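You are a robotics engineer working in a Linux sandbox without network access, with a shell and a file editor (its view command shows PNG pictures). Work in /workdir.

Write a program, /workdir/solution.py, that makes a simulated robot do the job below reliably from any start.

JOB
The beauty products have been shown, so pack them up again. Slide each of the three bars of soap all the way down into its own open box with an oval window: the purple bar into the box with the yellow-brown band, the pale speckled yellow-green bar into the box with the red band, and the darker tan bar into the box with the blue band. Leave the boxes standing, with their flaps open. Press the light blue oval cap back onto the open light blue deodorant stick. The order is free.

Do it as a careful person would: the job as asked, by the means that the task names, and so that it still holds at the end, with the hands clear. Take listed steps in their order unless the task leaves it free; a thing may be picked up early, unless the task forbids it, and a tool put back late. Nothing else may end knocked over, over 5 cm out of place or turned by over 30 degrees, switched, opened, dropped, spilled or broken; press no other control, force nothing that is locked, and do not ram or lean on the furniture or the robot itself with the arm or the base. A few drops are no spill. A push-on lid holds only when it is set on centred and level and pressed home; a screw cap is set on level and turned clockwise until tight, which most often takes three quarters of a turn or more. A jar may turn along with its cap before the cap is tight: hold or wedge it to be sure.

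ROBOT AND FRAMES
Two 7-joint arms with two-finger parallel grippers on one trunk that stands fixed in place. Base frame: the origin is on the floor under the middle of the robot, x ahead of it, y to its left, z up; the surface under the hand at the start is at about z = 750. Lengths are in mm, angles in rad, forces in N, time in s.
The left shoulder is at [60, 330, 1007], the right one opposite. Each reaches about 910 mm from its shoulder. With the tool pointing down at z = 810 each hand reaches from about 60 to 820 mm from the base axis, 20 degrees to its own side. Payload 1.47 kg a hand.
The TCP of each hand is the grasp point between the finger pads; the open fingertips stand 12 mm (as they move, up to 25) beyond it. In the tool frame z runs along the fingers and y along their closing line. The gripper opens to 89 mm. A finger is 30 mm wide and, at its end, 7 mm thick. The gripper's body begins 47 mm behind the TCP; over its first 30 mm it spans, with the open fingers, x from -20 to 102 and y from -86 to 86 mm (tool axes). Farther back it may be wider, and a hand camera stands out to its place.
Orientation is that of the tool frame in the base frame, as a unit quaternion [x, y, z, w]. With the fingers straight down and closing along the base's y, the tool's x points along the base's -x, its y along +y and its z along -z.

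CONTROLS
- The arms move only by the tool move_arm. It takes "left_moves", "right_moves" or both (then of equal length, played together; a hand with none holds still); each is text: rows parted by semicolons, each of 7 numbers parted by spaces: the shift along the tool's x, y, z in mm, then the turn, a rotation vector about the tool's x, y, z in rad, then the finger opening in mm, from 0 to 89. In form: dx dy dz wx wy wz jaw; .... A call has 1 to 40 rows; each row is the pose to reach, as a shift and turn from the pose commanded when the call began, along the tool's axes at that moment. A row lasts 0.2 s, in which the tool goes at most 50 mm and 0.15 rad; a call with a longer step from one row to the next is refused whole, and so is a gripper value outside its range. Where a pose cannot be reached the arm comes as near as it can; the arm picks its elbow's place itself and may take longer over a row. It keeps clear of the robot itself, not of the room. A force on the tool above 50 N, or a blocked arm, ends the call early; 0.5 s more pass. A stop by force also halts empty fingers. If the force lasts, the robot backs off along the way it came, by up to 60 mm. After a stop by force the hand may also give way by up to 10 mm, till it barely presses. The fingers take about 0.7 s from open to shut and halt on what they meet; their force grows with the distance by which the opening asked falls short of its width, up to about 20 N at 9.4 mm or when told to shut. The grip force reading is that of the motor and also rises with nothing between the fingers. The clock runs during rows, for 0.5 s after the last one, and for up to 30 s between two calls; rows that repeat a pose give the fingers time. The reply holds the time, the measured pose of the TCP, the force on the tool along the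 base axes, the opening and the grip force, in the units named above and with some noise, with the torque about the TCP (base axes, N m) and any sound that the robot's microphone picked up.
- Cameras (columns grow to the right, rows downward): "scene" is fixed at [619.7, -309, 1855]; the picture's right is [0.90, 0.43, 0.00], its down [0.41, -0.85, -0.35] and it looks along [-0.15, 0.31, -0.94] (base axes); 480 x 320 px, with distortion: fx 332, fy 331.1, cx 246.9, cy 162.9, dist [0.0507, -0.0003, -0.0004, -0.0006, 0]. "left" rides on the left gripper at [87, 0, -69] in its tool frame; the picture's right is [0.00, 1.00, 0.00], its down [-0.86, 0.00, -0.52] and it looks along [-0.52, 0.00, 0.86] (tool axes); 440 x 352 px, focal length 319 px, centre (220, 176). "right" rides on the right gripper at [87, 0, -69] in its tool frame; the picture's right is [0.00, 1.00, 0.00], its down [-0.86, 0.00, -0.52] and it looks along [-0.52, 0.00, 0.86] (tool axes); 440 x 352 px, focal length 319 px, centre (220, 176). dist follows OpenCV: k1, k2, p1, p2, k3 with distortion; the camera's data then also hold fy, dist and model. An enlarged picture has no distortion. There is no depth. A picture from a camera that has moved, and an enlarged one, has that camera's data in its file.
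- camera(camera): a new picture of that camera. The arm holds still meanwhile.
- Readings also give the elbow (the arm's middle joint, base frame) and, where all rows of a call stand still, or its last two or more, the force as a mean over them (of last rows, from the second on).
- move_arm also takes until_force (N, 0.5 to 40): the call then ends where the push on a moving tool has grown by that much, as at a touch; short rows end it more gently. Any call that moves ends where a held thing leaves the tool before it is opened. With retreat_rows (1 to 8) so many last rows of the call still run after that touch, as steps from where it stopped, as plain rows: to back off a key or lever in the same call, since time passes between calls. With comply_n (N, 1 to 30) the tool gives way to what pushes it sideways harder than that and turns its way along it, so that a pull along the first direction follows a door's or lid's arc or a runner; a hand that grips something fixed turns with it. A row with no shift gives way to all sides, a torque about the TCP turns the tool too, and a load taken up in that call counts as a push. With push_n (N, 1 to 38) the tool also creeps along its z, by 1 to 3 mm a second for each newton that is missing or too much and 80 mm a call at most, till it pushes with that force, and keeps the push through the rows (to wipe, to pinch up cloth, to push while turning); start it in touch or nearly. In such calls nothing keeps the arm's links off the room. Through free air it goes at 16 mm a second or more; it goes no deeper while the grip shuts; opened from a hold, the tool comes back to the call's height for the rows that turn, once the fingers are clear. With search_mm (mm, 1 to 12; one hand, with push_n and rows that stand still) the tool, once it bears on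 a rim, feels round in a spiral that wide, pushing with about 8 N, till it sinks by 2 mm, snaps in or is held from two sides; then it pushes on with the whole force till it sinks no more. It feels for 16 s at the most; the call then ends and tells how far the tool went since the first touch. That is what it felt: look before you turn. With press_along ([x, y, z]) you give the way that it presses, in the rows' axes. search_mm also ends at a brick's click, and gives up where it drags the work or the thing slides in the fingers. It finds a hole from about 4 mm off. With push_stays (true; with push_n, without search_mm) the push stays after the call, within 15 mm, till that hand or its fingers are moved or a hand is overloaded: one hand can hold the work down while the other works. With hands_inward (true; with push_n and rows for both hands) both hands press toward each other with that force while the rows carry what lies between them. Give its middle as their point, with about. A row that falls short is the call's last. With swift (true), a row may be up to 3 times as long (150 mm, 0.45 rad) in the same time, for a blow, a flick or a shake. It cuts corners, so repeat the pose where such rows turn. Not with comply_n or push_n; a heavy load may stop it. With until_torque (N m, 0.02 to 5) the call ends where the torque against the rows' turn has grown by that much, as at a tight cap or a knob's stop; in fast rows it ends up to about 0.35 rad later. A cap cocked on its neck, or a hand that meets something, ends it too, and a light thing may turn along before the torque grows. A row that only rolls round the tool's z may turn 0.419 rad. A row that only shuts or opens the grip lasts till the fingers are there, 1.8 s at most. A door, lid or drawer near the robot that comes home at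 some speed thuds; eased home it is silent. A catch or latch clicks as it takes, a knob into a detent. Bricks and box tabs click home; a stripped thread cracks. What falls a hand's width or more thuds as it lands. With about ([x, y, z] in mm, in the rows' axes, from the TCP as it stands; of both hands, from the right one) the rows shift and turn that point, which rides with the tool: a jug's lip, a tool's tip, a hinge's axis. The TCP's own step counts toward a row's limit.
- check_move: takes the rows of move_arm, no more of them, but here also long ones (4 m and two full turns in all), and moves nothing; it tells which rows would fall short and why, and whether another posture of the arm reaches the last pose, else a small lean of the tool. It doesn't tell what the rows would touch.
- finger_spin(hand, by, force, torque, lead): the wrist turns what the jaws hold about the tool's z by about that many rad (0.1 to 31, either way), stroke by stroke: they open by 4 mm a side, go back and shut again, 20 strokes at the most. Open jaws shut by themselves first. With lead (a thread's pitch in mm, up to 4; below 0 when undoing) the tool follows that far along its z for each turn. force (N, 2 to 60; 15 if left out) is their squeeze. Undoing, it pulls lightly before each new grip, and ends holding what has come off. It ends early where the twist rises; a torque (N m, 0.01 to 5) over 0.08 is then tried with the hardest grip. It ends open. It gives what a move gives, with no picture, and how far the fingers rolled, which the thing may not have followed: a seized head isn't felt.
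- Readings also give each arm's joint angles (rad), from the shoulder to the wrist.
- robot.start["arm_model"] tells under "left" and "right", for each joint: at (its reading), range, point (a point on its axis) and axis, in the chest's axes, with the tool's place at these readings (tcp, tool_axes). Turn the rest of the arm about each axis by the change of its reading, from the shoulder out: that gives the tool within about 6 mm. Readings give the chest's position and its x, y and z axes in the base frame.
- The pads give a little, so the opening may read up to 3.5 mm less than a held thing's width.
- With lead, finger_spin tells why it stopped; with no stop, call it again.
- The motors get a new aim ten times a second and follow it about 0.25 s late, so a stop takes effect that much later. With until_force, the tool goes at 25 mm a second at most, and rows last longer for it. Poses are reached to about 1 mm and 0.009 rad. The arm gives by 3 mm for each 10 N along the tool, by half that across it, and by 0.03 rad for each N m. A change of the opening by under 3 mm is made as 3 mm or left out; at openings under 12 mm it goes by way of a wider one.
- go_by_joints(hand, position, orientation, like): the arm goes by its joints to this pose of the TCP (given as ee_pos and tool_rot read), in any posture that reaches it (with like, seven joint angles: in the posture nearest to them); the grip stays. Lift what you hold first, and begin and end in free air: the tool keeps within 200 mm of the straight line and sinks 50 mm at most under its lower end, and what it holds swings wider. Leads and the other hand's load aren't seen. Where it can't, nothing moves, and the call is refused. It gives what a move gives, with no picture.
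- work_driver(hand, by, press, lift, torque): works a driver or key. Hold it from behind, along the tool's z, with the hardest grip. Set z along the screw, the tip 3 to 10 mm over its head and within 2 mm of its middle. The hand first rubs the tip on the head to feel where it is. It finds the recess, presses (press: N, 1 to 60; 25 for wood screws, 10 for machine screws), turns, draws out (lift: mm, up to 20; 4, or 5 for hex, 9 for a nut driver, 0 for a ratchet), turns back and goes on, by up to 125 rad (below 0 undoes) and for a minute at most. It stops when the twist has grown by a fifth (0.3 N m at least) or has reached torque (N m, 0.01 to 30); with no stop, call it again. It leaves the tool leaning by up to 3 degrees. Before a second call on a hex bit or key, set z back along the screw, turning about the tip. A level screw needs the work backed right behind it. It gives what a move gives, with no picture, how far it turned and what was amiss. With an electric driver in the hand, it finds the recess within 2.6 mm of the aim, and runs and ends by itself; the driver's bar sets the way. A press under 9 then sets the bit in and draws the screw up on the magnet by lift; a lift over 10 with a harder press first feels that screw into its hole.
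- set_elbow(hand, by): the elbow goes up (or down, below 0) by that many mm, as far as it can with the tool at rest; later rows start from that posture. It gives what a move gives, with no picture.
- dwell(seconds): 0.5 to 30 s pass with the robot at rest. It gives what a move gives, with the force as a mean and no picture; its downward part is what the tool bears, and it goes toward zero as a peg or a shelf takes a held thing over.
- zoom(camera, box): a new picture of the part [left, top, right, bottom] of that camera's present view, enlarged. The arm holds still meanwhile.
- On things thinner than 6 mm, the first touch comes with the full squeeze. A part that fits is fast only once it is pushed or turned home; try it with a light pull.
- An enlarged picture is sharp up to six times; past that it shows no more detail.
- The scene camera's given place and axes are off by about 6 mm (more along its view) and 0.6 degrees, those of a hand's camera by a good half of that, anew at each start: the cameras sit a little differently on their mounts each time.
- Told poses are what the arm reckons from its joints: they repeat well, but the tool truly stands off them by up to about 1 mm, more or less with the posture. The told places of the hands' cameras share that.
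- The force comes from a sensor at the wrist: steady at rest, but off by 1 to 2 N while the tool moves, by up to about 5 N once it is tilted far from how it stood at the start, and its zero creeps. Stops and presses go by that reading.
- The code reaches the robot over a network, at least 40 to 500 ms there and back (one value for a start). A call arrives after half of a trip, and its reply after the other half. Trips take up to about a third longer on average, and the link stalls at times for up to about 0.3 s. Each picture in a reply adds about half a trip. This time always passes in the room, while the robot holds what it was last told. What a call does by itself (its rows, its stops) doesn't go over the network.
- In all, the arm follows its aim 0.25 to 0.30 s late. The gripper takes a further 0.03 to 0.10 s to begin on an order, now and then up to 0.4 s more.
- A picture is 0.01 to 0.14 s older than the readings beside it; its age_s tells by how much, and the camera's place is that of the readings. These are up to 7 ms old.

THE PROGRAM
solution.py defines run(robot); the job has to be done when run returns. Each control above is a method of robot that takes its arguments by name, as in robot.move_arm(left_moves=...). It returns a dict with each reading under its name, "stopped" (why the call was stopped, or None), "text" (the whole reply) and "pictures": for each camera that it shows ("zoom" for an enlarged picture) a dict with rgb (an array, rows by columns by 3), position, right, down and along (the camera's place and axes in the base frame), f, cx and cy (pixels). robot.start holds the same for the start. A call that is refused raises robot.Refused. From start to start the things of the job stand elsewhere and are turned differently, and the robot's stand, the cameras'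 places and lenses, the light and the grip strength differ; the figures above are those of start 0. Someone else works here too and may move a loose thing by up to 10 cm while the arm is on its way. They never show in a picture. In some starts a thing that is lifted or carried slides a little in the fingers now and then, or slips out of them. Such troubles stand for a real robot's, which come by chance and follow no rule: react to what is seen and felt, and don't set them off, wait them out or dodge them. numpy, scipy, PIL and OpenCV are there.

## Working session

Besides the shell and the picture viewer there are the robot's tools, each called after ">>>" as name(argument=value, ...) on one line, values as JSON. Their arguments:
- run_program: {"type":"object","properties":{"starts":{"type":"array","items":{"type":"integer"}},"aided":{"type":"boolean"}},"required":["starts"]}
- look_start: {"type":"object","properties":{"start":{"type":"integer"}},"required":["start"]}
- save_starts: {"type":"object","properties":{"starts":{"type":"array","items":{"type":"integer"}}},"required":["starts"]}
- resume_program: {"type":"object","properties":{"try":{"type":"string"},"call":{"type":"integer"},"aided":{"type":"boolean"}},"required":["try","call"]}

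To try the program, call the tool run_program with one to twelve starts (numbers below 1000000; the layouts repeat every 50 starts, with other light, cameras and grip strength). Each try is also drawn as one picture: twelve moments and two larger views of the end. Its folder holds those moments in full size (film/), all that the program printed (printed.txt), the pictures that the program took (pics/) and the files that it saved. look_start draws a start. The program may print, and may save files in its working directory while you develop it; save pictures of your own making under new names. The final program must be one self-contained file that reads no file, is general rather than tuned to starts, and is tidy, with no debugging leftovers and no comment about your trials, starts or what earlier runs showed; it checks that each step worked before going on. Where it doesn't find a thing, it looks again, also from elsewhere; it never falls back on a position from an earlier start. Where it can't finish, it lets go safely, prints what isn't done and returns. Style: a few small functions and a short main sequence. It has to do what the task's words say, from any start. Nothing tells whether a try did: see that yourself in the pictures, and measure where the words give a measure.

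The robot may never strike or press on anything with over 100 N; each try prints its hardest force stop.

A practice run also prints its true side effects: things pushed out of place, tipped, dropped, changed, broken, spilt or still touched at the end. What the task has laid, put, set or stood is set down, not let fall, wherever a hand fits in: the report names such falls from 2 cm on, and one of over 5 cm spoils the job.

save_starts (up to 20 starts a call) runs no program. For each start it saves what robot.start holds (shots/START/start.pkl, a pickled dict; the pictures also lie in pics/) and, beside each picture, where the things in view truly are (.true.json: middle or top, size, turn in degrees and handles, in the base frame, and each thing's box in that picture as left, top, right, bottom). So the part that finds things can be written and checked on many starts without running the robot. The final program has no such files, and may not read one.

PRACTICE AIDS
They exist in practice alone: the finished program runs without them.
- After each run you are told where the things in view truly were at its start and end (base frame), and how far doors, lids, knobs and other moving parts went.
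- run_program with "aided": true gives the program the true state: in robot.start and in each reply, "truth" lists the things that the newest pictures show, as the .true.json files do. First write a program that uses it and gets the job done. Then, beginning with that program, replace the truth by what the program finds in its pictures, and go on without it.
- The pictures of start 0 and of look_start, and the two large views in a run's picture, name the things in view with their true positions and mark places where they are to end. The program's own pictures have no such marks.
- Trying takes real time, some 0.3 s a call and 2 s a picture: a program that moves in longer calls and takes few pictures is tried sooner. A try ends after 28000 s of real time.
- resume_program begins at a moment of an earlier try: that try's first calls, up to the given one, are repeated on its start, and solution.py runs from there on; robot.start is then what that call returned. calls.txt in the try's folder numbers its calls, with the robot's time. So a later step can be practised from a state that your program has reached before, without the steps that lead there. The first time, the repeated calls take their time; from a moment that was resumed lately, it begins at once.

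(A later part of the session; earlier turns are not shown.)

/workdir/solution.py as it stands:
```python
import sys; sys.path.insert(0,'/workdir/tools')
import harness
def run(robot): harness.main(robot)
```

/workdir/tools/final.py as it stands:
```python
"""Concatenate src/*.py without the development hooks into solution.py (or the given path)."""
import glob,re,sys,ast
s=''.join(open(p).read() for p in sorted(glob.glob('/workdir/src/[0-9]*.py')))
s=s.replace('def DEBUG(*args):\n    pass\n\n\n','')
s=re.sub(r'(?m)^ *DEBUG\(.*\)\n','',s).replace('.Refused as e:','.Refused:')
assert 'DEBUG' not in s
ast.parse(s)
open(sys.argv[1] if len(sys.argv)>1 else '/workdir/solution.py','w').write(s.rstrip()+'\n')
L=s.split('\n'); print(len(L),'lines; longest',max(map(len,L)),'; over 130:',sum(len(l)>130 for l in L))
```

>>> run_program(starts=[5033,5036,5038,5039,5042,5044,5045,5046,5047,5049], aided=true)

```text
start 5033: the program ran to its end; ended at 428 s after 241 calls; force stops 0; side effects: none; picture: runs/040_start5033/film.png
truly, at the start (base frame, mm): lavender soap middle [320.0, -218.0, 778.0], turned -133.0 degrees; lavender soap box top [538.0, -3.0, 752.0], turned -174.0 degrees; mint soap middle [344.0, -389.0, 778.0], turned -19.0 degrees; mint soap box top [713.0, -139.0, 752.0], turned -156.0 degrees; oatmeal soap middle [367.0, 89.0, 778.0], turned -17.0 degrees; oatmeal soap box top [658.0, 104.0, 752.0], turned 121.0 degrees; deodorant stick middle [797.0, 202.0, 802.0], turned 169.0 degrees; deodorant cap middle [470.0, 140.0, 767.0], turned -90.0 degrees; lavender soap box flap middle [541.0, -34.0, 823.0], turned to 160.0 degrees (shut 0.0, open 160.0); perfume vial middle [521.0, -307.0, 758.0], turned -93.0 degrees; face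 sponge box flap middle [685.0, -297.0, 854.0], turned to -0.0 degrees (shut 0.0, open 160.0); oatmeal soap box flap middle [631.0, 88.0, 823.0], turned to 160.0 degrees (shut 0.0, open 160.0); perfume sample box flap middle [523.0, -361.0, 759.0], turned to 0.0 degrees (shut 0.0, open 160.0); lavender soap box middle [538.0, -3.0, 783.0], turned -174.0 degrees; perfume cap middle [565.0, -309.0, 758.0], turned -93.0 degrees; citrus perfume spray head middle [568.0, -309.0, 758.0], slid to -0.0 (shut 0.0, open 2.0)
truly, at the end (base frame, mm): lavender soap middle [539.0, -4.0, 780.0], turned -175.0 degrees; lavender soap box top [537.0, -4.0, 752.0], turned -175.0 degrees; mint soap middle [713.0, -137.0, 780.0], turned 24.0 degrees; oatmeal soap middle [657.0, 104.0, 780.0], turned -61.0 degrees; oatmeal soap box top [656.0, 105.0, 752.0], turned 121.0 degrees; deodorant stick middle [799.0, 201.0, 802.0], turned 169.0 degrees; black cage lid middle [575.0, -600.0, 844.0], turned to -0.0 degrees (shut 0.0, open 105.0); yellow cage lid middle [545.0, -498.0, 835.0], turned to -0.0 degrees (shut 0.0, open 105.0)
truly, parts that move: lavender soap box flap turns from 0 (shut) to 160 (open) degrees: 160 at the start, 160 to 160 on the way, 160 at the end; face sponge box flap turns from 0 (shut) to 160 (open) degrees: -0 at the start, -0 to -0 on the way, -0 at the end; oatmeal soap box flap turns from 0 (shut) to 160 (open) degrees: 160 at the start, 160 to 160 on the way, 160 at the end; perfume sample box flap turns from 0 (shut) to 160 (open) degrees: 0 at the start, 0 to 0 on the way, 0 at the end; citrus perfume spray head slides from 0 (shut) to 2 (open) mm: -0 at the start, -0 to -0 on the way, -0 at the end; yellow cage lid turns from 0 (shut) to 105 (open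) degrees: -0 at the start, -0 to -0 on the way, -0 at the end; face oil box flap turns from 0 (shut) to 160 (open) degrees: -0 at the start, -0 to -0 on the way, -0 at the end; mint soap box flap turns from 0 (shut) to 160 (open) degrees: 160 at the start, 160 to 160 on the way, 160 at the end
ok ok ok ok cpu 70

start 5036: the program ran to its end; ended at 417 s after 223 calls; force stops 0; side effects: none; picture: runs/040_start5036/film.png
truly, at the start (base frame, mm): lavender soap middle [280.0, -193.0, 778.0], turned -116.0 degrees; lavender soap box top [438.0, 105.0, 752.0], turned 60.0 degrees; mint soap middle [308.0, 27.0, 778.0], turned -52.0 degrees; mint soap box top [407.0, -234.0, 752.0], turned -148.0 degrees; oatmeal soap middle [375.0, 218.0, 778.0], turned -148.0 degrees; oatmeal soap box top [457.0, 0.0, 752.0], turned -50.0 degrees; deodorant stick middle [594.0, 193.0, 802.0], turned -20.0 degrees; lavender soap box flap middle [411.0, 121.0, 823.0], turned to 160.0 degrees (shut 0.0, open 160.0); oatmeal soap box flap middle [481.0, 20.0, 823.0], turned to 160.0 degrees (shut 0.0, open 160.0); deodorant cap middle [470.0, 240.0, 767.0], turned -90.0 degrees; oatmeal soap box middle [457.0, 0.0, 783.0], turned -50.0 degrees; lavender soap box middle [438.0, 105.0, 783.0], turned 60.0 degrees; mint soap box flap middle [423.0, -260.0, 823.0], turned to 160.0 degrees (shut 0.0, open 160.0); mint soap box middle [407.0, -234.0, 783.0], turned -148.0 degrees; body butter jar lid middle [617.0, 310.0, 808.0], turned -76.0 degrees; body butter jar middle [617.0, 310.0, 780.0], turned -76.0 degrees
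truly, at the end (base frame, mm): lavender soap middle [440.0, 105.0, 780.0], turned 60.0 degrees; mint soap middle [406.0, -231.0, 780.0], turned -148.0 degrees; mint soap box top [405.0, -232.0, 752.0], turned -148.0 degrees; oatmeal soap middle [457.0, -1.0, 780.0], turned 131.0 degrees; oatmeal soap box top [455.0, -1.0, 752.0], turned -49.0 degrees; deodorant stick middle [596.0, 192.0, 802.0], turned -20.0 degrees; black cage lid middle [575.0, -500.0, 844.0], turned to -0.0 degrees (shut 0.0, open 105.0); silk hydrangea bunch middle [682.0, -469.0, 876.0], turned -90.0 degrees
truly, parts that move: lavender soap box flap turns from 0 (shut) to 160 (open) degrees: 160 at the start, 160 to 160 on the way, 160 at the end; oatmeal soap box flap turns from 0 (shut) to 160 (open) degrees: 160 at the start, 160 to 160 on the way, 160 at the end; mint soap box flap turns from 0 (shut) to 160 (open) degrees: 160 at the start, 160 to 160 on the way, 160 at the end; yellow cage lid turns from 0 (shut) to 105 (open) degrees: -0 at the start, -0 to -0 on the way, -0 at the end; face oil box flap turns from 0 (shut) to 160 (open) degrees: -0 at the start, -0 to -0 on the way, -0 at the end; face sponge box flap turns from 0 (shut) to 160 (open) degrees: -0 at the start, -0 to -0 on the way, -0 at the end; diffuser gift box flap turns from 0 (shut) to 160 (open) degrees: -0 at the start, -0 to -0 on the way, -0 at the end; black cage lid turns from 0 (shut) to 105 (open) degrees: -0 at the start, -0 to -0 on the way, -0 at the end
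ok ok ok ok cpu 78

start 5038: the program ran to its end; ended at 1108 s after 601 calls; force stops 0; side effects: none; picture: runs/040_start5038/film.png
truly, at the start (base frame, mm): lavender soap middle [359.0, 116.0, 778.0], turned -92.0 degrees; lavender soap box top [833.0, 7.0, 752.0], turned 130.0 degrees; mint soap middle [445.0, -75.0, 778.0], turned -12.0 degrees; mint soap box top [682.0, -87.0, 752.0], turned 82.0 degrees; oatmeal soap middle [294.0, 227.0, 778.0], turned -108.0 degrees; oatmeal soap box top [578.0, -72.0, 752.0], turned -8.0 degrees; deodorant stick middle [737.0, 222.0, 802.0], turned -2.0 degrees; oatmeal soap box flap middle [582.0, -41.0, 823.0], turned to 160.0 degrees (shut 0.0, open 160.0); deodorant cap middle [520.0, 240.0, 767.0], turned -90.0 degrees; oatmeal soap box middle [578.0, -72.0, 783.0], turned -8.0 degrees; mint soap box flap middle [651.0, -83.0, 823.0], turned to 160.0 degrees (shut 0.0, open 160.0); perfume vial middle [571.0, -207.0, 758.0], turned -93.0 degrees; perfume sample box flap middle [573.0, -261.0, 759.0], turned to 0.0 degrees (shut 0.0, open 160.0); body butter jar lid middle [667.0, 310.0, 808.0], turned -76.0 degrees; perfume cap middle [615.0, -209.0, 758.0], turned -93.0 degrees; yellow cage hook middle [556.0, -394.0, 813.0], turned to -0.0 degrees (shut 0.0, open 80.0)
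truly, at the end (base frame, mm): lavender soap middle [832.0, 7.0, 780.0], turned 130.0 degrees; mint soap middle [683.0, -87.0, 780.0], turned 82.0 degrees; oatmeal soap middle [578.0, -75.0, 780.0], turned 173.0 degrees; oatmeal soap box top [579.0, -75.0, 752.0], turned -8.0 degrees; deodorant stick middle [738.0, 222.0, 802.0], turned -3.0 degrees
truly, parts that move: oatmeal soap box flap turns from 0 (shut) to 160 (open) degrees: 160 at the start, 160 to 160 on the way, 160 at the end; mint soap box flap turns from 0 (shut) to 160 (open) degrees: 160 at the start, 160 to 160 on the way, 160 at the end; perfume sample box flap turns from 0 (shut) to 160 (open) degrees: 0 at the start, 0 to 0 on the way, 0 at the end; yellow cage hook turns from 0 (shut) to 80 (open) degrees: -0 at the start, -0 to -0 on the way, -0 at the end; yellow cage lid turns from 0 (shut) to 105 (open) degrees: -0 at the start, -0 to -0 on the way, -0 at the end; lavender soap box flap turns from 0 (shut) to 160 (open) degrees: 160 at the start, 160 to 160 on the way, 160 at the end; face oil box flap turns from 0 (shut) to 160 (open) degrees: -0 at the start, -0 to -0 on the way, -0 at the end; face sponge box flap turns from 0 (shut) to 160 (open) degrees: -0 at the start, -0 to -0 on the way, -0 at the end
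176 the tan soap has slipped out of the fingers
252 the tan soap has slipped out of the fingers
308 the tan soap has slipped out of the fingers
366 the purple soap has slipped out of the fingers
421 the tan soap has slipped out of the fingers
480 the tan soap has slipped out of the fingers
ok ok ok ok cpu 214

start 5039: the program ran to its end; ended at 404 s after 229 calls; force stops 0; side effects: none; picture: runs/040_start5039/film.png
truly, at the start (base frame, mm): lavender soap middle [384.0, 17.0, 778.0], turned -162.0 degrees; lavender soap box top [693.0, 26.0, 752.0], turned -149.0 degrees; mint soap middle [480.0, -407.0, 778.0], turned -42.0 degrees; mint soap box top [576.0, -170.0, 752.0], turned -54.0 degrees; oatmeal soap middle [340.0, 167.0, 778.0], turned 59.0 degrees; oatmeal soap box top [734.0, 134.0, 752.0], turned 69.0 degrees; deodorant stick middle [816.0, 5.0, 802.0], turned 64.0 degrees; deodorant cap middle [520.0, 190.0, 767.0], turned -90.0 degrees; mint soap box flap middle [601.0, -152.0, 823.0], turned to 160.0 degrees (shut 0.0, open 160.0); mint soap box middle [576.0, -170.0, 783.0], turned -54.0 degrees; perfume vial middle [571.0, -257.0, 758.0], turned -93.0 degrees; body butter jar lid middle [667.0, 260.0, 808.0], turned -76.0 degrees; perfume sample box flap middle [573.0, -311.0, 759.0], turned to 0.0 degrees (shut 0.0, open 160.0); yellow cage hook middle [556.0, -444.0, 813.0], turned to -0.0 degrees (shut 0.0, open 80.0); perfume cap middle [615.0, -259.0, 758.0], turned -93.0 degrees; yellow cage lid middle [595.0, -448.0, 835.0], turned to -0.0 degrees (shut 0.0, open 105.0)
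truly, at the end (base frame, mm): lavender soap middle [694.0, 25.0, 780.0], turned -148.0 degrees; lavender soap box top [693.0, 25.0, 752.0], turned -148.0 degrees; mint soap middle [577.0, -173.0, 780.0], turned -54.0 degrees; oatmeal soap middle [734.0, 131.0, 780.0], turned 69.0 degrees; deodorant stick middle [817.0, 6.0, 802.0], turned 65.0 degrees
truly, parts that move: mint soap box flap turns from 0 (shut) to 160 (open) degrees: 160 at the start, 160 to 160 on the way, 160 at the end; perfume sample box flap turns from 0 (shut) to 160 (open) degrees: 0 at the start, 0 to 0 on the way, 0 at the end; yellow cage hook turns from 0 (shut) to 80 (open) degrees: -0 at the start, -0 to -0 on the way, -0 at the end; yellow cage lid turns from 0 (shut) to 105 (open) degrees: -0 at the start, -0 to -0 on the way, -0 at the end; oatmeal soap box flap turns from 0 (shut) to 160 (open) degrees: 160 at the start, 160 to 160 on the way, 160 at the end; black cage lid turns from 0 (shut) to 105 (open) degrees: -0 at the start, -0 to -0 on the way, -0 at the end; lavender soap box flap turns from 0 (shut) to 160 (open) degrees: 160 at the start, 160 to 160 on the way, 160 at the end; face oil box flap turns from 0 (shut) to 160 (open) degrees: -0 at the start, -0 to -0 on the way, -0 at the end
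ok ok ok ok cpu 74

start 5042: the program ran to its end; ended at 807 s after 452 calls; force stops 0; side effects: none; picture: runs/040_start5042/film.png
truly, at the start (base frame, mm): lavender soap middle [217.0, -193.0, 778.0], turned 60.0 degrees; lavender soap box top [692.0, -157.0, 752.0], turned -172.0 degrees; mint soap middle [322.0, -428.0, 778.0], turned -101.0 degrees; mint soap box top [326.0, -223.0, 752.0], turned -148.0 degrees; oatmeal soap middle [325.0, 140.0, 778.0], turned -101.0 degrees; oatmeal soap box top [602.0, 88.0, 752.0], turned -152.0 degrees; deodorant stick middle [797.0, -50.0, 802.0], turned -100.0 degrees; oatmeal soap box flap middle [617.0, 61.0, 823.0], turned to 160.0 degrees (shut 0.0, open 160.0); deodorant cap middle [470.0, 140.0, 767.0], turned -90.0 degrees; body butter jar lid middle [617.0, 210.0, 808.0], turned -76.0 degrees; oatmeal soap box middle [602.0, 88.0, 783.0], turned -152.0 degrees; mint soap box flap middle [342.0, -249.0, 823.0], turned to 160.0 degrees (shut 0.0, open 160.0); body butter jar middle [617.0, 210.0, 780.0], turned -76.0 degrees; foundation cap middle [737.0, 189.0, 820.0], turned -82.0 degrees; oil dropper middle [750.0, 109.0, 802.0], turned -76.0 degrees; face oil box flap middle [778.0, 71.0, 844.0], turned to -0.0 degrees (shut 0.0, open 160.0)
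truly, at the end (base frame, mm): lavender soap middle [692.0, -149.0, 780.0], turned -171.0 degrees; lavender soap box top [690.0, -151.0, 752.0], turned -171.0 degrees; mint soap middle [327.0, -222.0, 780.0], turned -148.0 degrees; mint soap box top [326.0, -220.0, 752.0], turned -148.0 degrees; oatmeal soap middle [599.0, 93.0, 780.0], turned -152.0 degrees; oatmeal soap box top [598.0, 92.0, 752.0], turned -152.0 degrees; deodorant stick middle [797.0, -51.0, 802.0], turned -99.0 degrees; silk hydrangea bunch middle [682.0, -569.0, 876.0], turned -90.0 degrees; black cage lid middle [575.0, -600.0, 844.0], turned to -0.0 degrees (shut 0.0, open 105.0); yellow cage lid middle [545.0, -498.0, 835.0], turned to -0.0 degrees (shut 0.0, open 105.0)
truly, parts that move: oatmeal soap box flap turns from 0 (shut) to 160 (open) degrees: 160 at the start, 160 to 160 on the way, 160 at the end; mint soap box flap turns from 0 (shut) to 160 (open) degrees: 160 at the start, 160 to 160 on the way, 160 at the end; face oil box flap turns from 0 (shut) to 160 (open) degrees: -0 at the start, -0 to -0 on the way, -0 at the end; black cage lid turns from 0 (shut) to 105 (open) degrees: -0 at the start, -0 to -0 on the way, -0 at the end; yellow cage lid turns from 0 (shut) to 105 (open) degrees: -0 at the start, -0 to -0 on the way, -0 at the end; yellow cage hook turns from 0 (shut) to 80 (open) degrees: -0 at the start, -0 to -0 on the way, -0 at the end; face brush head turns from 0 (shut) to 360 (open) degrees: 0 at the start, 0 to 0 on the way, 0 at the end; mirror head turns from 0 (shut) to 35 (open) degrees: 0 at the start, 0 to 0 on the way, 0 at the end
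111 the tan soap has slipped out of the fingers
173 the speckled soap has slipped out of the fingers
235 the tan soap has slipped out of the fingers
ok ok ok ok cpu 168

start 5044: the program ran to its end; ended at 424 s after 239 calls; force stops 0; side effects: none; picture: runs/040_start5044/film.png
truly, at the start (base frame, mm): lavender soap middle [291.0, -45.0, 778.0], turned 2.0 degrees; lavender soap box top [699.0, 70.0, 752.0], turned -49.0 degrees; mint soap middle [307.0, -140.0, 778.0], turned -168.0 degrees; mint soap box top [439.0, 16.0, 752.0], turned -83.0 degrees; oatmeal soap middle [371.0, 286.0, 778.0], turned -113.0 degrees; oatmeal soap box top [570.0, 188.0, 752.0], turned 10.0 degrees; deodorant stick middle [668.0, -33.0, 802.0], turned 3.0 degrees; mint soap box flap middle [470.0, 20.0, 823.0], turned to 160.0 degrees (shut 0.0, open 160.0); oatmeal soap box flap middle [565.0, 218.0, 823.0], turned to 160.0 degrees (shut 0.0, open 160.0); mint soap box middle [439.0, 16.0, 783.0], turned -83.0 degrees; deodorant cap middle [470.0, 190.0, 767.0], turned -90.0 degrees; body butter jar lid middle [617.0, 260.0, 808.0], turned -76.0 degrees; oatmeal soap box middle [570.0, 188.0, 783.0], turned 10.0 degrees; perfume vial middle [521.0, -257.0, 758.0], turned -93.0 degrees; body butter jar middle [617.0, 260.0, 780.0], turned -76.0 degrees; face sponge box flap middle [685.0, -247.0, 854.0], turned to -0.0 degrees (shut 0.0, open 160.0)
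truly, at the end (base frame, mm): lavender soap middle [698.0, 69.0, 780.0], turned 131.0 degrees; lavender soap box top [697.0, 70.0, 752.0], turned -50.0 degrees; mint soap middle [435.0, 16.0, 780.0], turned -82.0 degrees; mint soap box top [437.0, 15.0, 752.0], turned -82.0 degrees; oatmeal soap middle [570.0, 188.0, 780.0], turned -170.0 degrees; deodorant stick middle [669.0, -32.0, 802.0], turned 2.0 degrees; silk hydrangea bunch middle [682.0, -519.0, 876.0], turned -90.0 degrees; black cage lid middle [575.0, -550.0, 844.0], turned to -0.0 degrees (shut 0.0, open 105.0); yellow cage lid middle [545.0, -448.0, 835.0], turned to -0.0 degrees (shut 0.0, open 105.0)
truly, parts that move: mint soap box flap turns from 0 (shut) to 160 (open) degrees: 160 at the start, 160 to 160 on the way, 160 at the end; oatmeal soap box flap turns from 0 (shut) to 160 (open) degrees: 160 at the start, 160 to 160 on the way, 160 at the end; face sponge box flap turns from 0 (shut) to 160 (open) degrees: -0 at the start, -0 to -0 on the way, -0 at the end; perfume sample box flap turns from 0 (shut) to 160 (open) degrees: 0 at the start, 0 to 0 on the way, 0 at the end; black cage lid turns from 0 (shut) to 105 (open) degrees: -0 at the start, -0 to -0 on the way, -0 at the end; lavender soap box flap turns from 0 (shut) to 160 (open) degrees: 160 at the start, 160 to 160 on the way, 160 at the end; face oil box flap turns from 0 (shut) to 160 (open) degrees: -0 at the start, -0 to -0 on the way, -0 at the end; mirror head turns from 0 (shut) to 35 (open) degrees: 0 at the start, 0 to 0 on the way, 0 at the end
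ok ok ok ok cpu 87

start 5045: the program ran to its end; ended at 481 s after 232 calls; force stops 0; side effects: none; picture: runs/040_start5045/film.png
truly, at the start (base frame, mm): lavender soap middle [326.0, 39.0, 778.0], turned -65.0 degrees; lavender soap box top [609.0, 23.0, 752.0], turned -170.0 degrees; mint soap middle [418.0, -158.0, 778.0], turned 86.0 degrees; mint soap box top [472.0, -38.0, 752.0], turned -120.0 degrees; oatmeal soap middle [540.0, 149.0, 778.0], turned -161.0 degrees; oatmeal soap box top [455.0, 67.0, 752.0], turned 39.0 degrees; deodorant stick middle [799.0, 213.0, 802.0], turned -94.0 degrees; deodorant cap middle [570.0, 240.0, 767.0], turned -90.0 degrees; oatmeal soap box flap middle [436.0, 91.0, 823.0], turned to 160.0 degrees (shut 0.0, open 160.0); mint soap box flap middle [499.0, -54.0, 823.0], turned to 160.0 degrees (shut 0.0, open 160.0); oatmeal soap box middle [455.0, 67.0, 783.0], turned 39.0 degrees; body butter jar lid middle [717.0, 310.0, 808.0], turned -76.0 degrees; mint soap box middle [472.0, -38.0, 783.0], turned -120.0 degrees; body butter jar middle [717.0, 310.0, 780.0], turned -76.0 degrees; lavender soap box middle [609.0, 23.0, 783.0], turned -170.0 degrees; lavender soap box flap middle [615.0, -8.0, 823.0], turned to 160.0 degrees (shut 0.0, open 160.0)
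truly, at the end (base frame, mm): lavender soap middle [608.0, 26.0, 780.0], turned 11.0 degrees; lavender soap box top [607.0, 25.0, 752.0], turned -169.0 degrees; mint soap middle [475.0, -41.0, 780.0], turned 63.0 degrees; oatmeal soap middle [455.0, 65.0, 780.0], turned -141.0 degrees; deodorant stick middle [799.0, 213.0, 802.0], turned -94.0 degrees
truly, parts that move: oatmeal soap box flap turns from 0 (shut) to 160 (open) degrees: 160 at the start, 160 to 160 on the way, 160 at the end; mint soap box flap turns from 0 (shut) to 160 (open) degrees: 160 at the start, 160 to 160 on the way, 160 at the end; lavender soap box flap turns from 0 (shut) to 160 (open) degrees: 160 at the start, 159.9 to 160 on the way, 159.9 at the end; face sponge box flap turns from 0 (shut) to 160 (open) degrees: -0 at the start, -0 to -0 on the way, -0 at the end; face oil box flap turns from 0 (shut) to 160 (open) degrees: -0 at the start, -0 to -0 on the way, -0 at the end; yellow cage lid turns from 0 (shut) to 105 (open) degrees: -0 at the start, -0 to -0 on the way, -0 at the end; black cage lid turns from 0 (shut) to 105 (open) degrees: -0 at the start, -0 to -0 on the way, -0 at the end; diffuser gift box flap turns from 0 (shut) to 160 (open) degrees: -0 at the start, -0 to -0 on the way, -0 at the end
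ok ok ok ok cpu 82

start 5046: the program ran to its end; ended at 421 s after 224 calls; force stops 0; side effects: none; picture: runs/040_start5046/film.png
truly, at the start (base frame, mm): lavender soap middle [365.0, -52.0, 778.0], turned 144.0 degrees; lavender soap box top [491.0, -67.0, 752.0], turned -84.0 degrees; mint soap middle [433.0, -443.0, 778.0], turned 63.0 degrees; mint soap box top [836.0, -159.0, 752.0], turned -150.0 degrees; oatmeal soap middle [355.0, 146.0, 778.0], turned -167.0 degrees; oatmeal soap box top [597.0, 25.0, 752.0], turned -3.0 degrees; deodorant stick middle [691.0, 129.0, 802.0], turned 56.0 degrees; lavender soap box flap middle [522.0, -64.0, 823.0], turned to 160.0 degrees (shut 0.0, open 160.0); lavender soap box middle [491.0, -67.0, 783.0], turned -84.0 degrees; oatmeal soap box flap middle [599.0, 56.0, 823.0], turned to 160.0 degrees (shut 0.0, open 160.0); perfume vial middle [621.0, -307.0, 758.0], turned -93.0 degrees; oatmeal soap box middle [597.0, 25.0, 783.0], turned -3.0 degrees; deodorant cap middle [570.0, 140.0, 767.0], turned -90.0 degrees; perfume sample box flap middle [623.0, -361.0, 759.0], turned to 0.0 degrees (shut 0.0, open 160.0); perfume cap middle [665.0, -309.0, 758.0], turned -93.0 degrees; perfume sample box middle [663.0, -363.0, 759.0], turned 87.0 degrees
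truly, at the end (base frame, mm): lavender soap middle [484.0, -67.0, 780.0], turned 97.0 degrees; mint soap middle [836.0, -157.0, 780.0], turned -150.0 degrees; oatmeal soap middle [596.0, 23.0, 780.0], turned 177.0 degrees; oatmeal soap box top [595.0, 24.0, 752.0], turned -3.0 degrees; deodorant stick middle [693.0, 129.0, 802.0], turned 58.0 degrees
truly, parts that move: lavender soap box flap turns from 0 (shut) to 160 (open) degrees: 160 at the start, 160 to 160 on the way, 160 at the end; oatmeal soap box flap turns from 0 (shut) to 160 (open) degrees: 160 at the start, 160 to 160 on the way, 160 at the end; perfume sample box flap turns from 0 (shut) to 160 (open) degrees: 0 at the start, 0 to 0 on the way, 0 at the end; yellow cage lid turns from 0 (shut) to 105 (open) degrees: -0 at the start, -0 to -0 on the way, -0 at the end; face oil box flap turns from 0 (shut) to 160 (open) degrees: -0 at the start, -0 to -0 on the way, -0 at the end; mirror head turns from 0 (shut) to 35 (open) degrees: 0 at the start, 0 to 0 on the way, 0 at the end; face sponge box flap turns from 0 (shut) to 160 (open) degrees: -0 at the start, -0 to -0 on the way, -0 at the end; mint soap box flap turns from 0 (shut) to 160 (open) degrees: 160 at the start, 160 to 160 on the way, 160 at the end
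ok ok ok ok cpu 77

start 5047: the program ran to its end; ended at 456 s after 236 calls; force stops 0; side effects: none; picture: runs/040_start5047/film.png
truly, at the start (base frame, mm): lavender soap middle [379.0, -110.0, 778.0], turned 125.0 degrees; mint soap middle [294.0, -380.0, 778.0], turned -175.0 degrees; mint soap box top [581.0, -94.0, 752.0], turned 159.0 degrees; oatmeal soap middle [282.0, -25.0, 778.0], turned -144.0 degrees; oatmeal soap box top [689.0, -138.0, 752.0], turned -60.0 degrees; deodorant stick middle [820.0, 216.0, 802.0], turned 123.0 degrees; mint soap box flap middle [570.0, -123.0, 823.0], turned to 160.0 degrees (shut 0.0, open 160.0); perfume vial middle [521.0, -257.0, 758.0], turned -93.0 degrees; deodorant cap middle [470.0, 190.0, 767.0], turned -90.0 degrees; perfume cap middle [565.0, -259.0, 758.0], turned -93.0 degrees; citrus perfume spray head middle [568.0, -259.0, 758.0], slid to -0.0 (shut 0.0, open 2.0); face sponge box flap middle [685.0, -247.0, 854.0], turned to -0.0 degrees (shut 0.0, open 160.0); perfume sample box flap middle [523.0, -311.0, 759.0], turned to 0.0 degrees (shut 0.0, open 160.0); mint soap box middle [581.0, -94.0, 783.0], turned 159.0 degrees; perfume sample box middle [563.0, -313.0, 759.0], turned 87.0 degrees; perfume vial middle [524.0, -370.0, 758.0], turned -95.0 degrees
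truly, at the end (base frame, mm): lavender soap middle [709.0, -3.0, 780.0], turned 152.0 degrees; lavender soap box top [707.0, -4.0, 752.0], turned 152.0 degrees; mint soap middle [580.0, -96.0, 780.0], turned -20.0 degrees; mint soap box top [580.0, -94.0, 752.0], turned 160.0 degrees; oatmeal soap middle [685.0, -138.0, 780.0], turned 120.0 degrees; oatmeal soap box top [687.0, -138.0, 752.0], turned -60.0 degrees; deodorant stick middle [821.0, 216.0, 802.0], turned 123.0 degrees; silk hydrangea bunch middle [682.0, -519.0, 876.0], turned -90.0 degrees; black cage lid middle [575.0, -550.0, 844.0], turned to -0.0 degrees (shut 0.0, open 105.0); yellow cage lid middle [545.0, -448.0, 835.0], turned to -0.0 degrees (shut 0.0, open 105.0)
truly, parts that move: mint soap box flap turns from 0 (shut) to 160 (open) degrees: 160 at the start, 159.7 to 160 on the way, 159.7 at the end; citrus perfume spray head slides from 0 (shut) to 2 (open) mm: -0 at the start, -0 to -0 on the way, -0 at the end; face sponge box flap turns from 0 (shut) to 160 (open) degrees: -0 at the start, -0 to -0 on the way, -0 at the end; perfume sample box flap turns from 0 (shut) to 160 (open) degrees: 0 at the start, 0 to 0 on the way, 0 at the end; yellow cage lid turns from 0 (shut) to 105 (open) degrees: -0 at the start, -0 to -0 on the way, -0 at the end; black cage lid turns from 0 (shut) to 105 (open) degrees: -0 at the start, -0 to -0 on the way, -0 at the end; lavender soap box flap turns from 0 (shut) to 160 (open) degrees: 160 at the start, 160 to 160 on the way, 160 at the end; face oil box flap turns from 0 (shut) to 160 (open) degrees: -0 at the start, -0 to -0 on the way, -0 at the end
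ok ok ok ok cpu 85

start 5049: the program ran to its end; ended at 419 s after 227 calls; force stops 0; side effects: none; picture: runs/040_start5049/film.png
truly, at the start (base frame, mm): lavender soap middle [301.0, -250.0, 778.0], turned -179.0 degrees; lavender soap box top [409.0, 90.0, 752.0], turned -4.0 degrees; mint soap middle [387.0, -401.0, 778.0], turned 173.0 degrees; mint soap box top [584.0, 30.0, 752.0], turned -37.0 degrees; oatmeal soap middle [326.0, -72.0, 778.0], turned -3.0 degrees; oatmeal soap box top [610.0, 159.0, 752.0], turned 141.0 degrees; deodorant stick middle [691.0, 4.0, 802.0], turned -129.0 degrees; lavender soap box flap middle [411.0, 121.0, 823.0], turned to 160.0 degrees (shut 0.0, open 160.0); lavender soap box middle [409.0, 90.0, 783.0], turned -4.0 degrees; oatmeal soap box flap middle [590.0, 135.0, 823.0], turned to 160.0 degrees (shut 0.0, open 160.0); perfume vial middle [571.0, -257.0, 758.0], turned -93.0 degrees; deodorant cap middle [520.0, 190.0, 767.0], turned -90.0 degrees; perfume sample box flap middle [573.0, -311.0, 759.0], turned to 0.0 degrees (shut 0.0, open 160.0); perfume cap middle [615.0, -259.0, 758.0], turned -93.0 degrees; citrus perfume spray head middle [618.0, -259.0, 758.0], slid to -0.0 (shut 0.0, open 2.0); mint soap box flap middle [602.0, 55.0, 823.0], turned to 160.0 degrees (shut 0.0, open 160.0)
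truly, at the end (base frame, mm): lavender soap middle [410.0, 89.0, 780.0], turned 177.0 degrees; mint soap middle [583.0, 25.0, 780.0], turned -37.0 degrees; mint soap box top [583.0, 27.0, 752.0], turned -37.0 degrees; oatmeal soap middle [609.0, 160.0, 780.0], turned -39.0 degrees; deodorant stick middle [691.0, 4.0, 802.0], turned -128.0 degrees
truly, parts that move: lavender soap box flap turns from 0 (shut) to 160 (open) degrees: 160 at the start, 160 to 160 on the way, 160 at the end; oatmeal soap box flap turns from 0 (shut) to 160 (open) degrees: 160 at the start, 160 to 160 on the way, 160 at the end; perfume sample box flap turns from 0 (shut) to 160 (open) degrees: 0 at the start, 0 to 0 on the way, 0 at the end; citrus perfume spray head slides from 0 (shut) to 2 (open) mm: -0 at the start, -0 to -0 on the way, -0 at the end; mint soap box flap turns from 0 (shut) to 160 (open) degrees: 160 at the start, 160 to 160 on the way, 160 at the end; face oil box flap turns from 0 (shut) to 160 (open) degrees: -0 at the start, -0 to -0 on the way, -0 at the end; mirror head turns from 0 (shut) to 35 (open) degrees: 0 at the start, 0 to 0 on the way, 0 at the end; face sponge box flap turns from 0 (shut) to 160 (open) degrees: -0 at the start, -0 to -0 on the way, -0 at the end
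ok ok ok ok cpu 88
```

```bash
cd /workdir; python tools/final.py; cp solution.py tools/final_v2.py; grep -n -i -E "debug|truth|open\(|import |pickle|start [0-9]|trial" solution.py; python -c "
import importlib.util as u; s=u.spec_from_file_location('s','/workdir/solution.py'); m=u.module_from_spec(s); import sys; sys.modules['s']=m; s.loader.exec_module(m); print('imports ok')"
```

```text
1242 lines; longest 119 ; over 130: 0
6:from collections import Counter, namedtuple
7:from contextlib import suppress
8:from copy import copy
9:from dataclasses import dataclass
10:from functools import cache, cached_property, partial
11:from itertools import product
13:import cv2
14:import numpy as np
15:from scipy import ndimage
16:from scipy.optimize import least_squares, linear_sum_assignment
17:from scipy.spatial import ConvexHull, Delaunay, cKDTree
18:from scipy.spatial.transform import Rotation
imports ok
```

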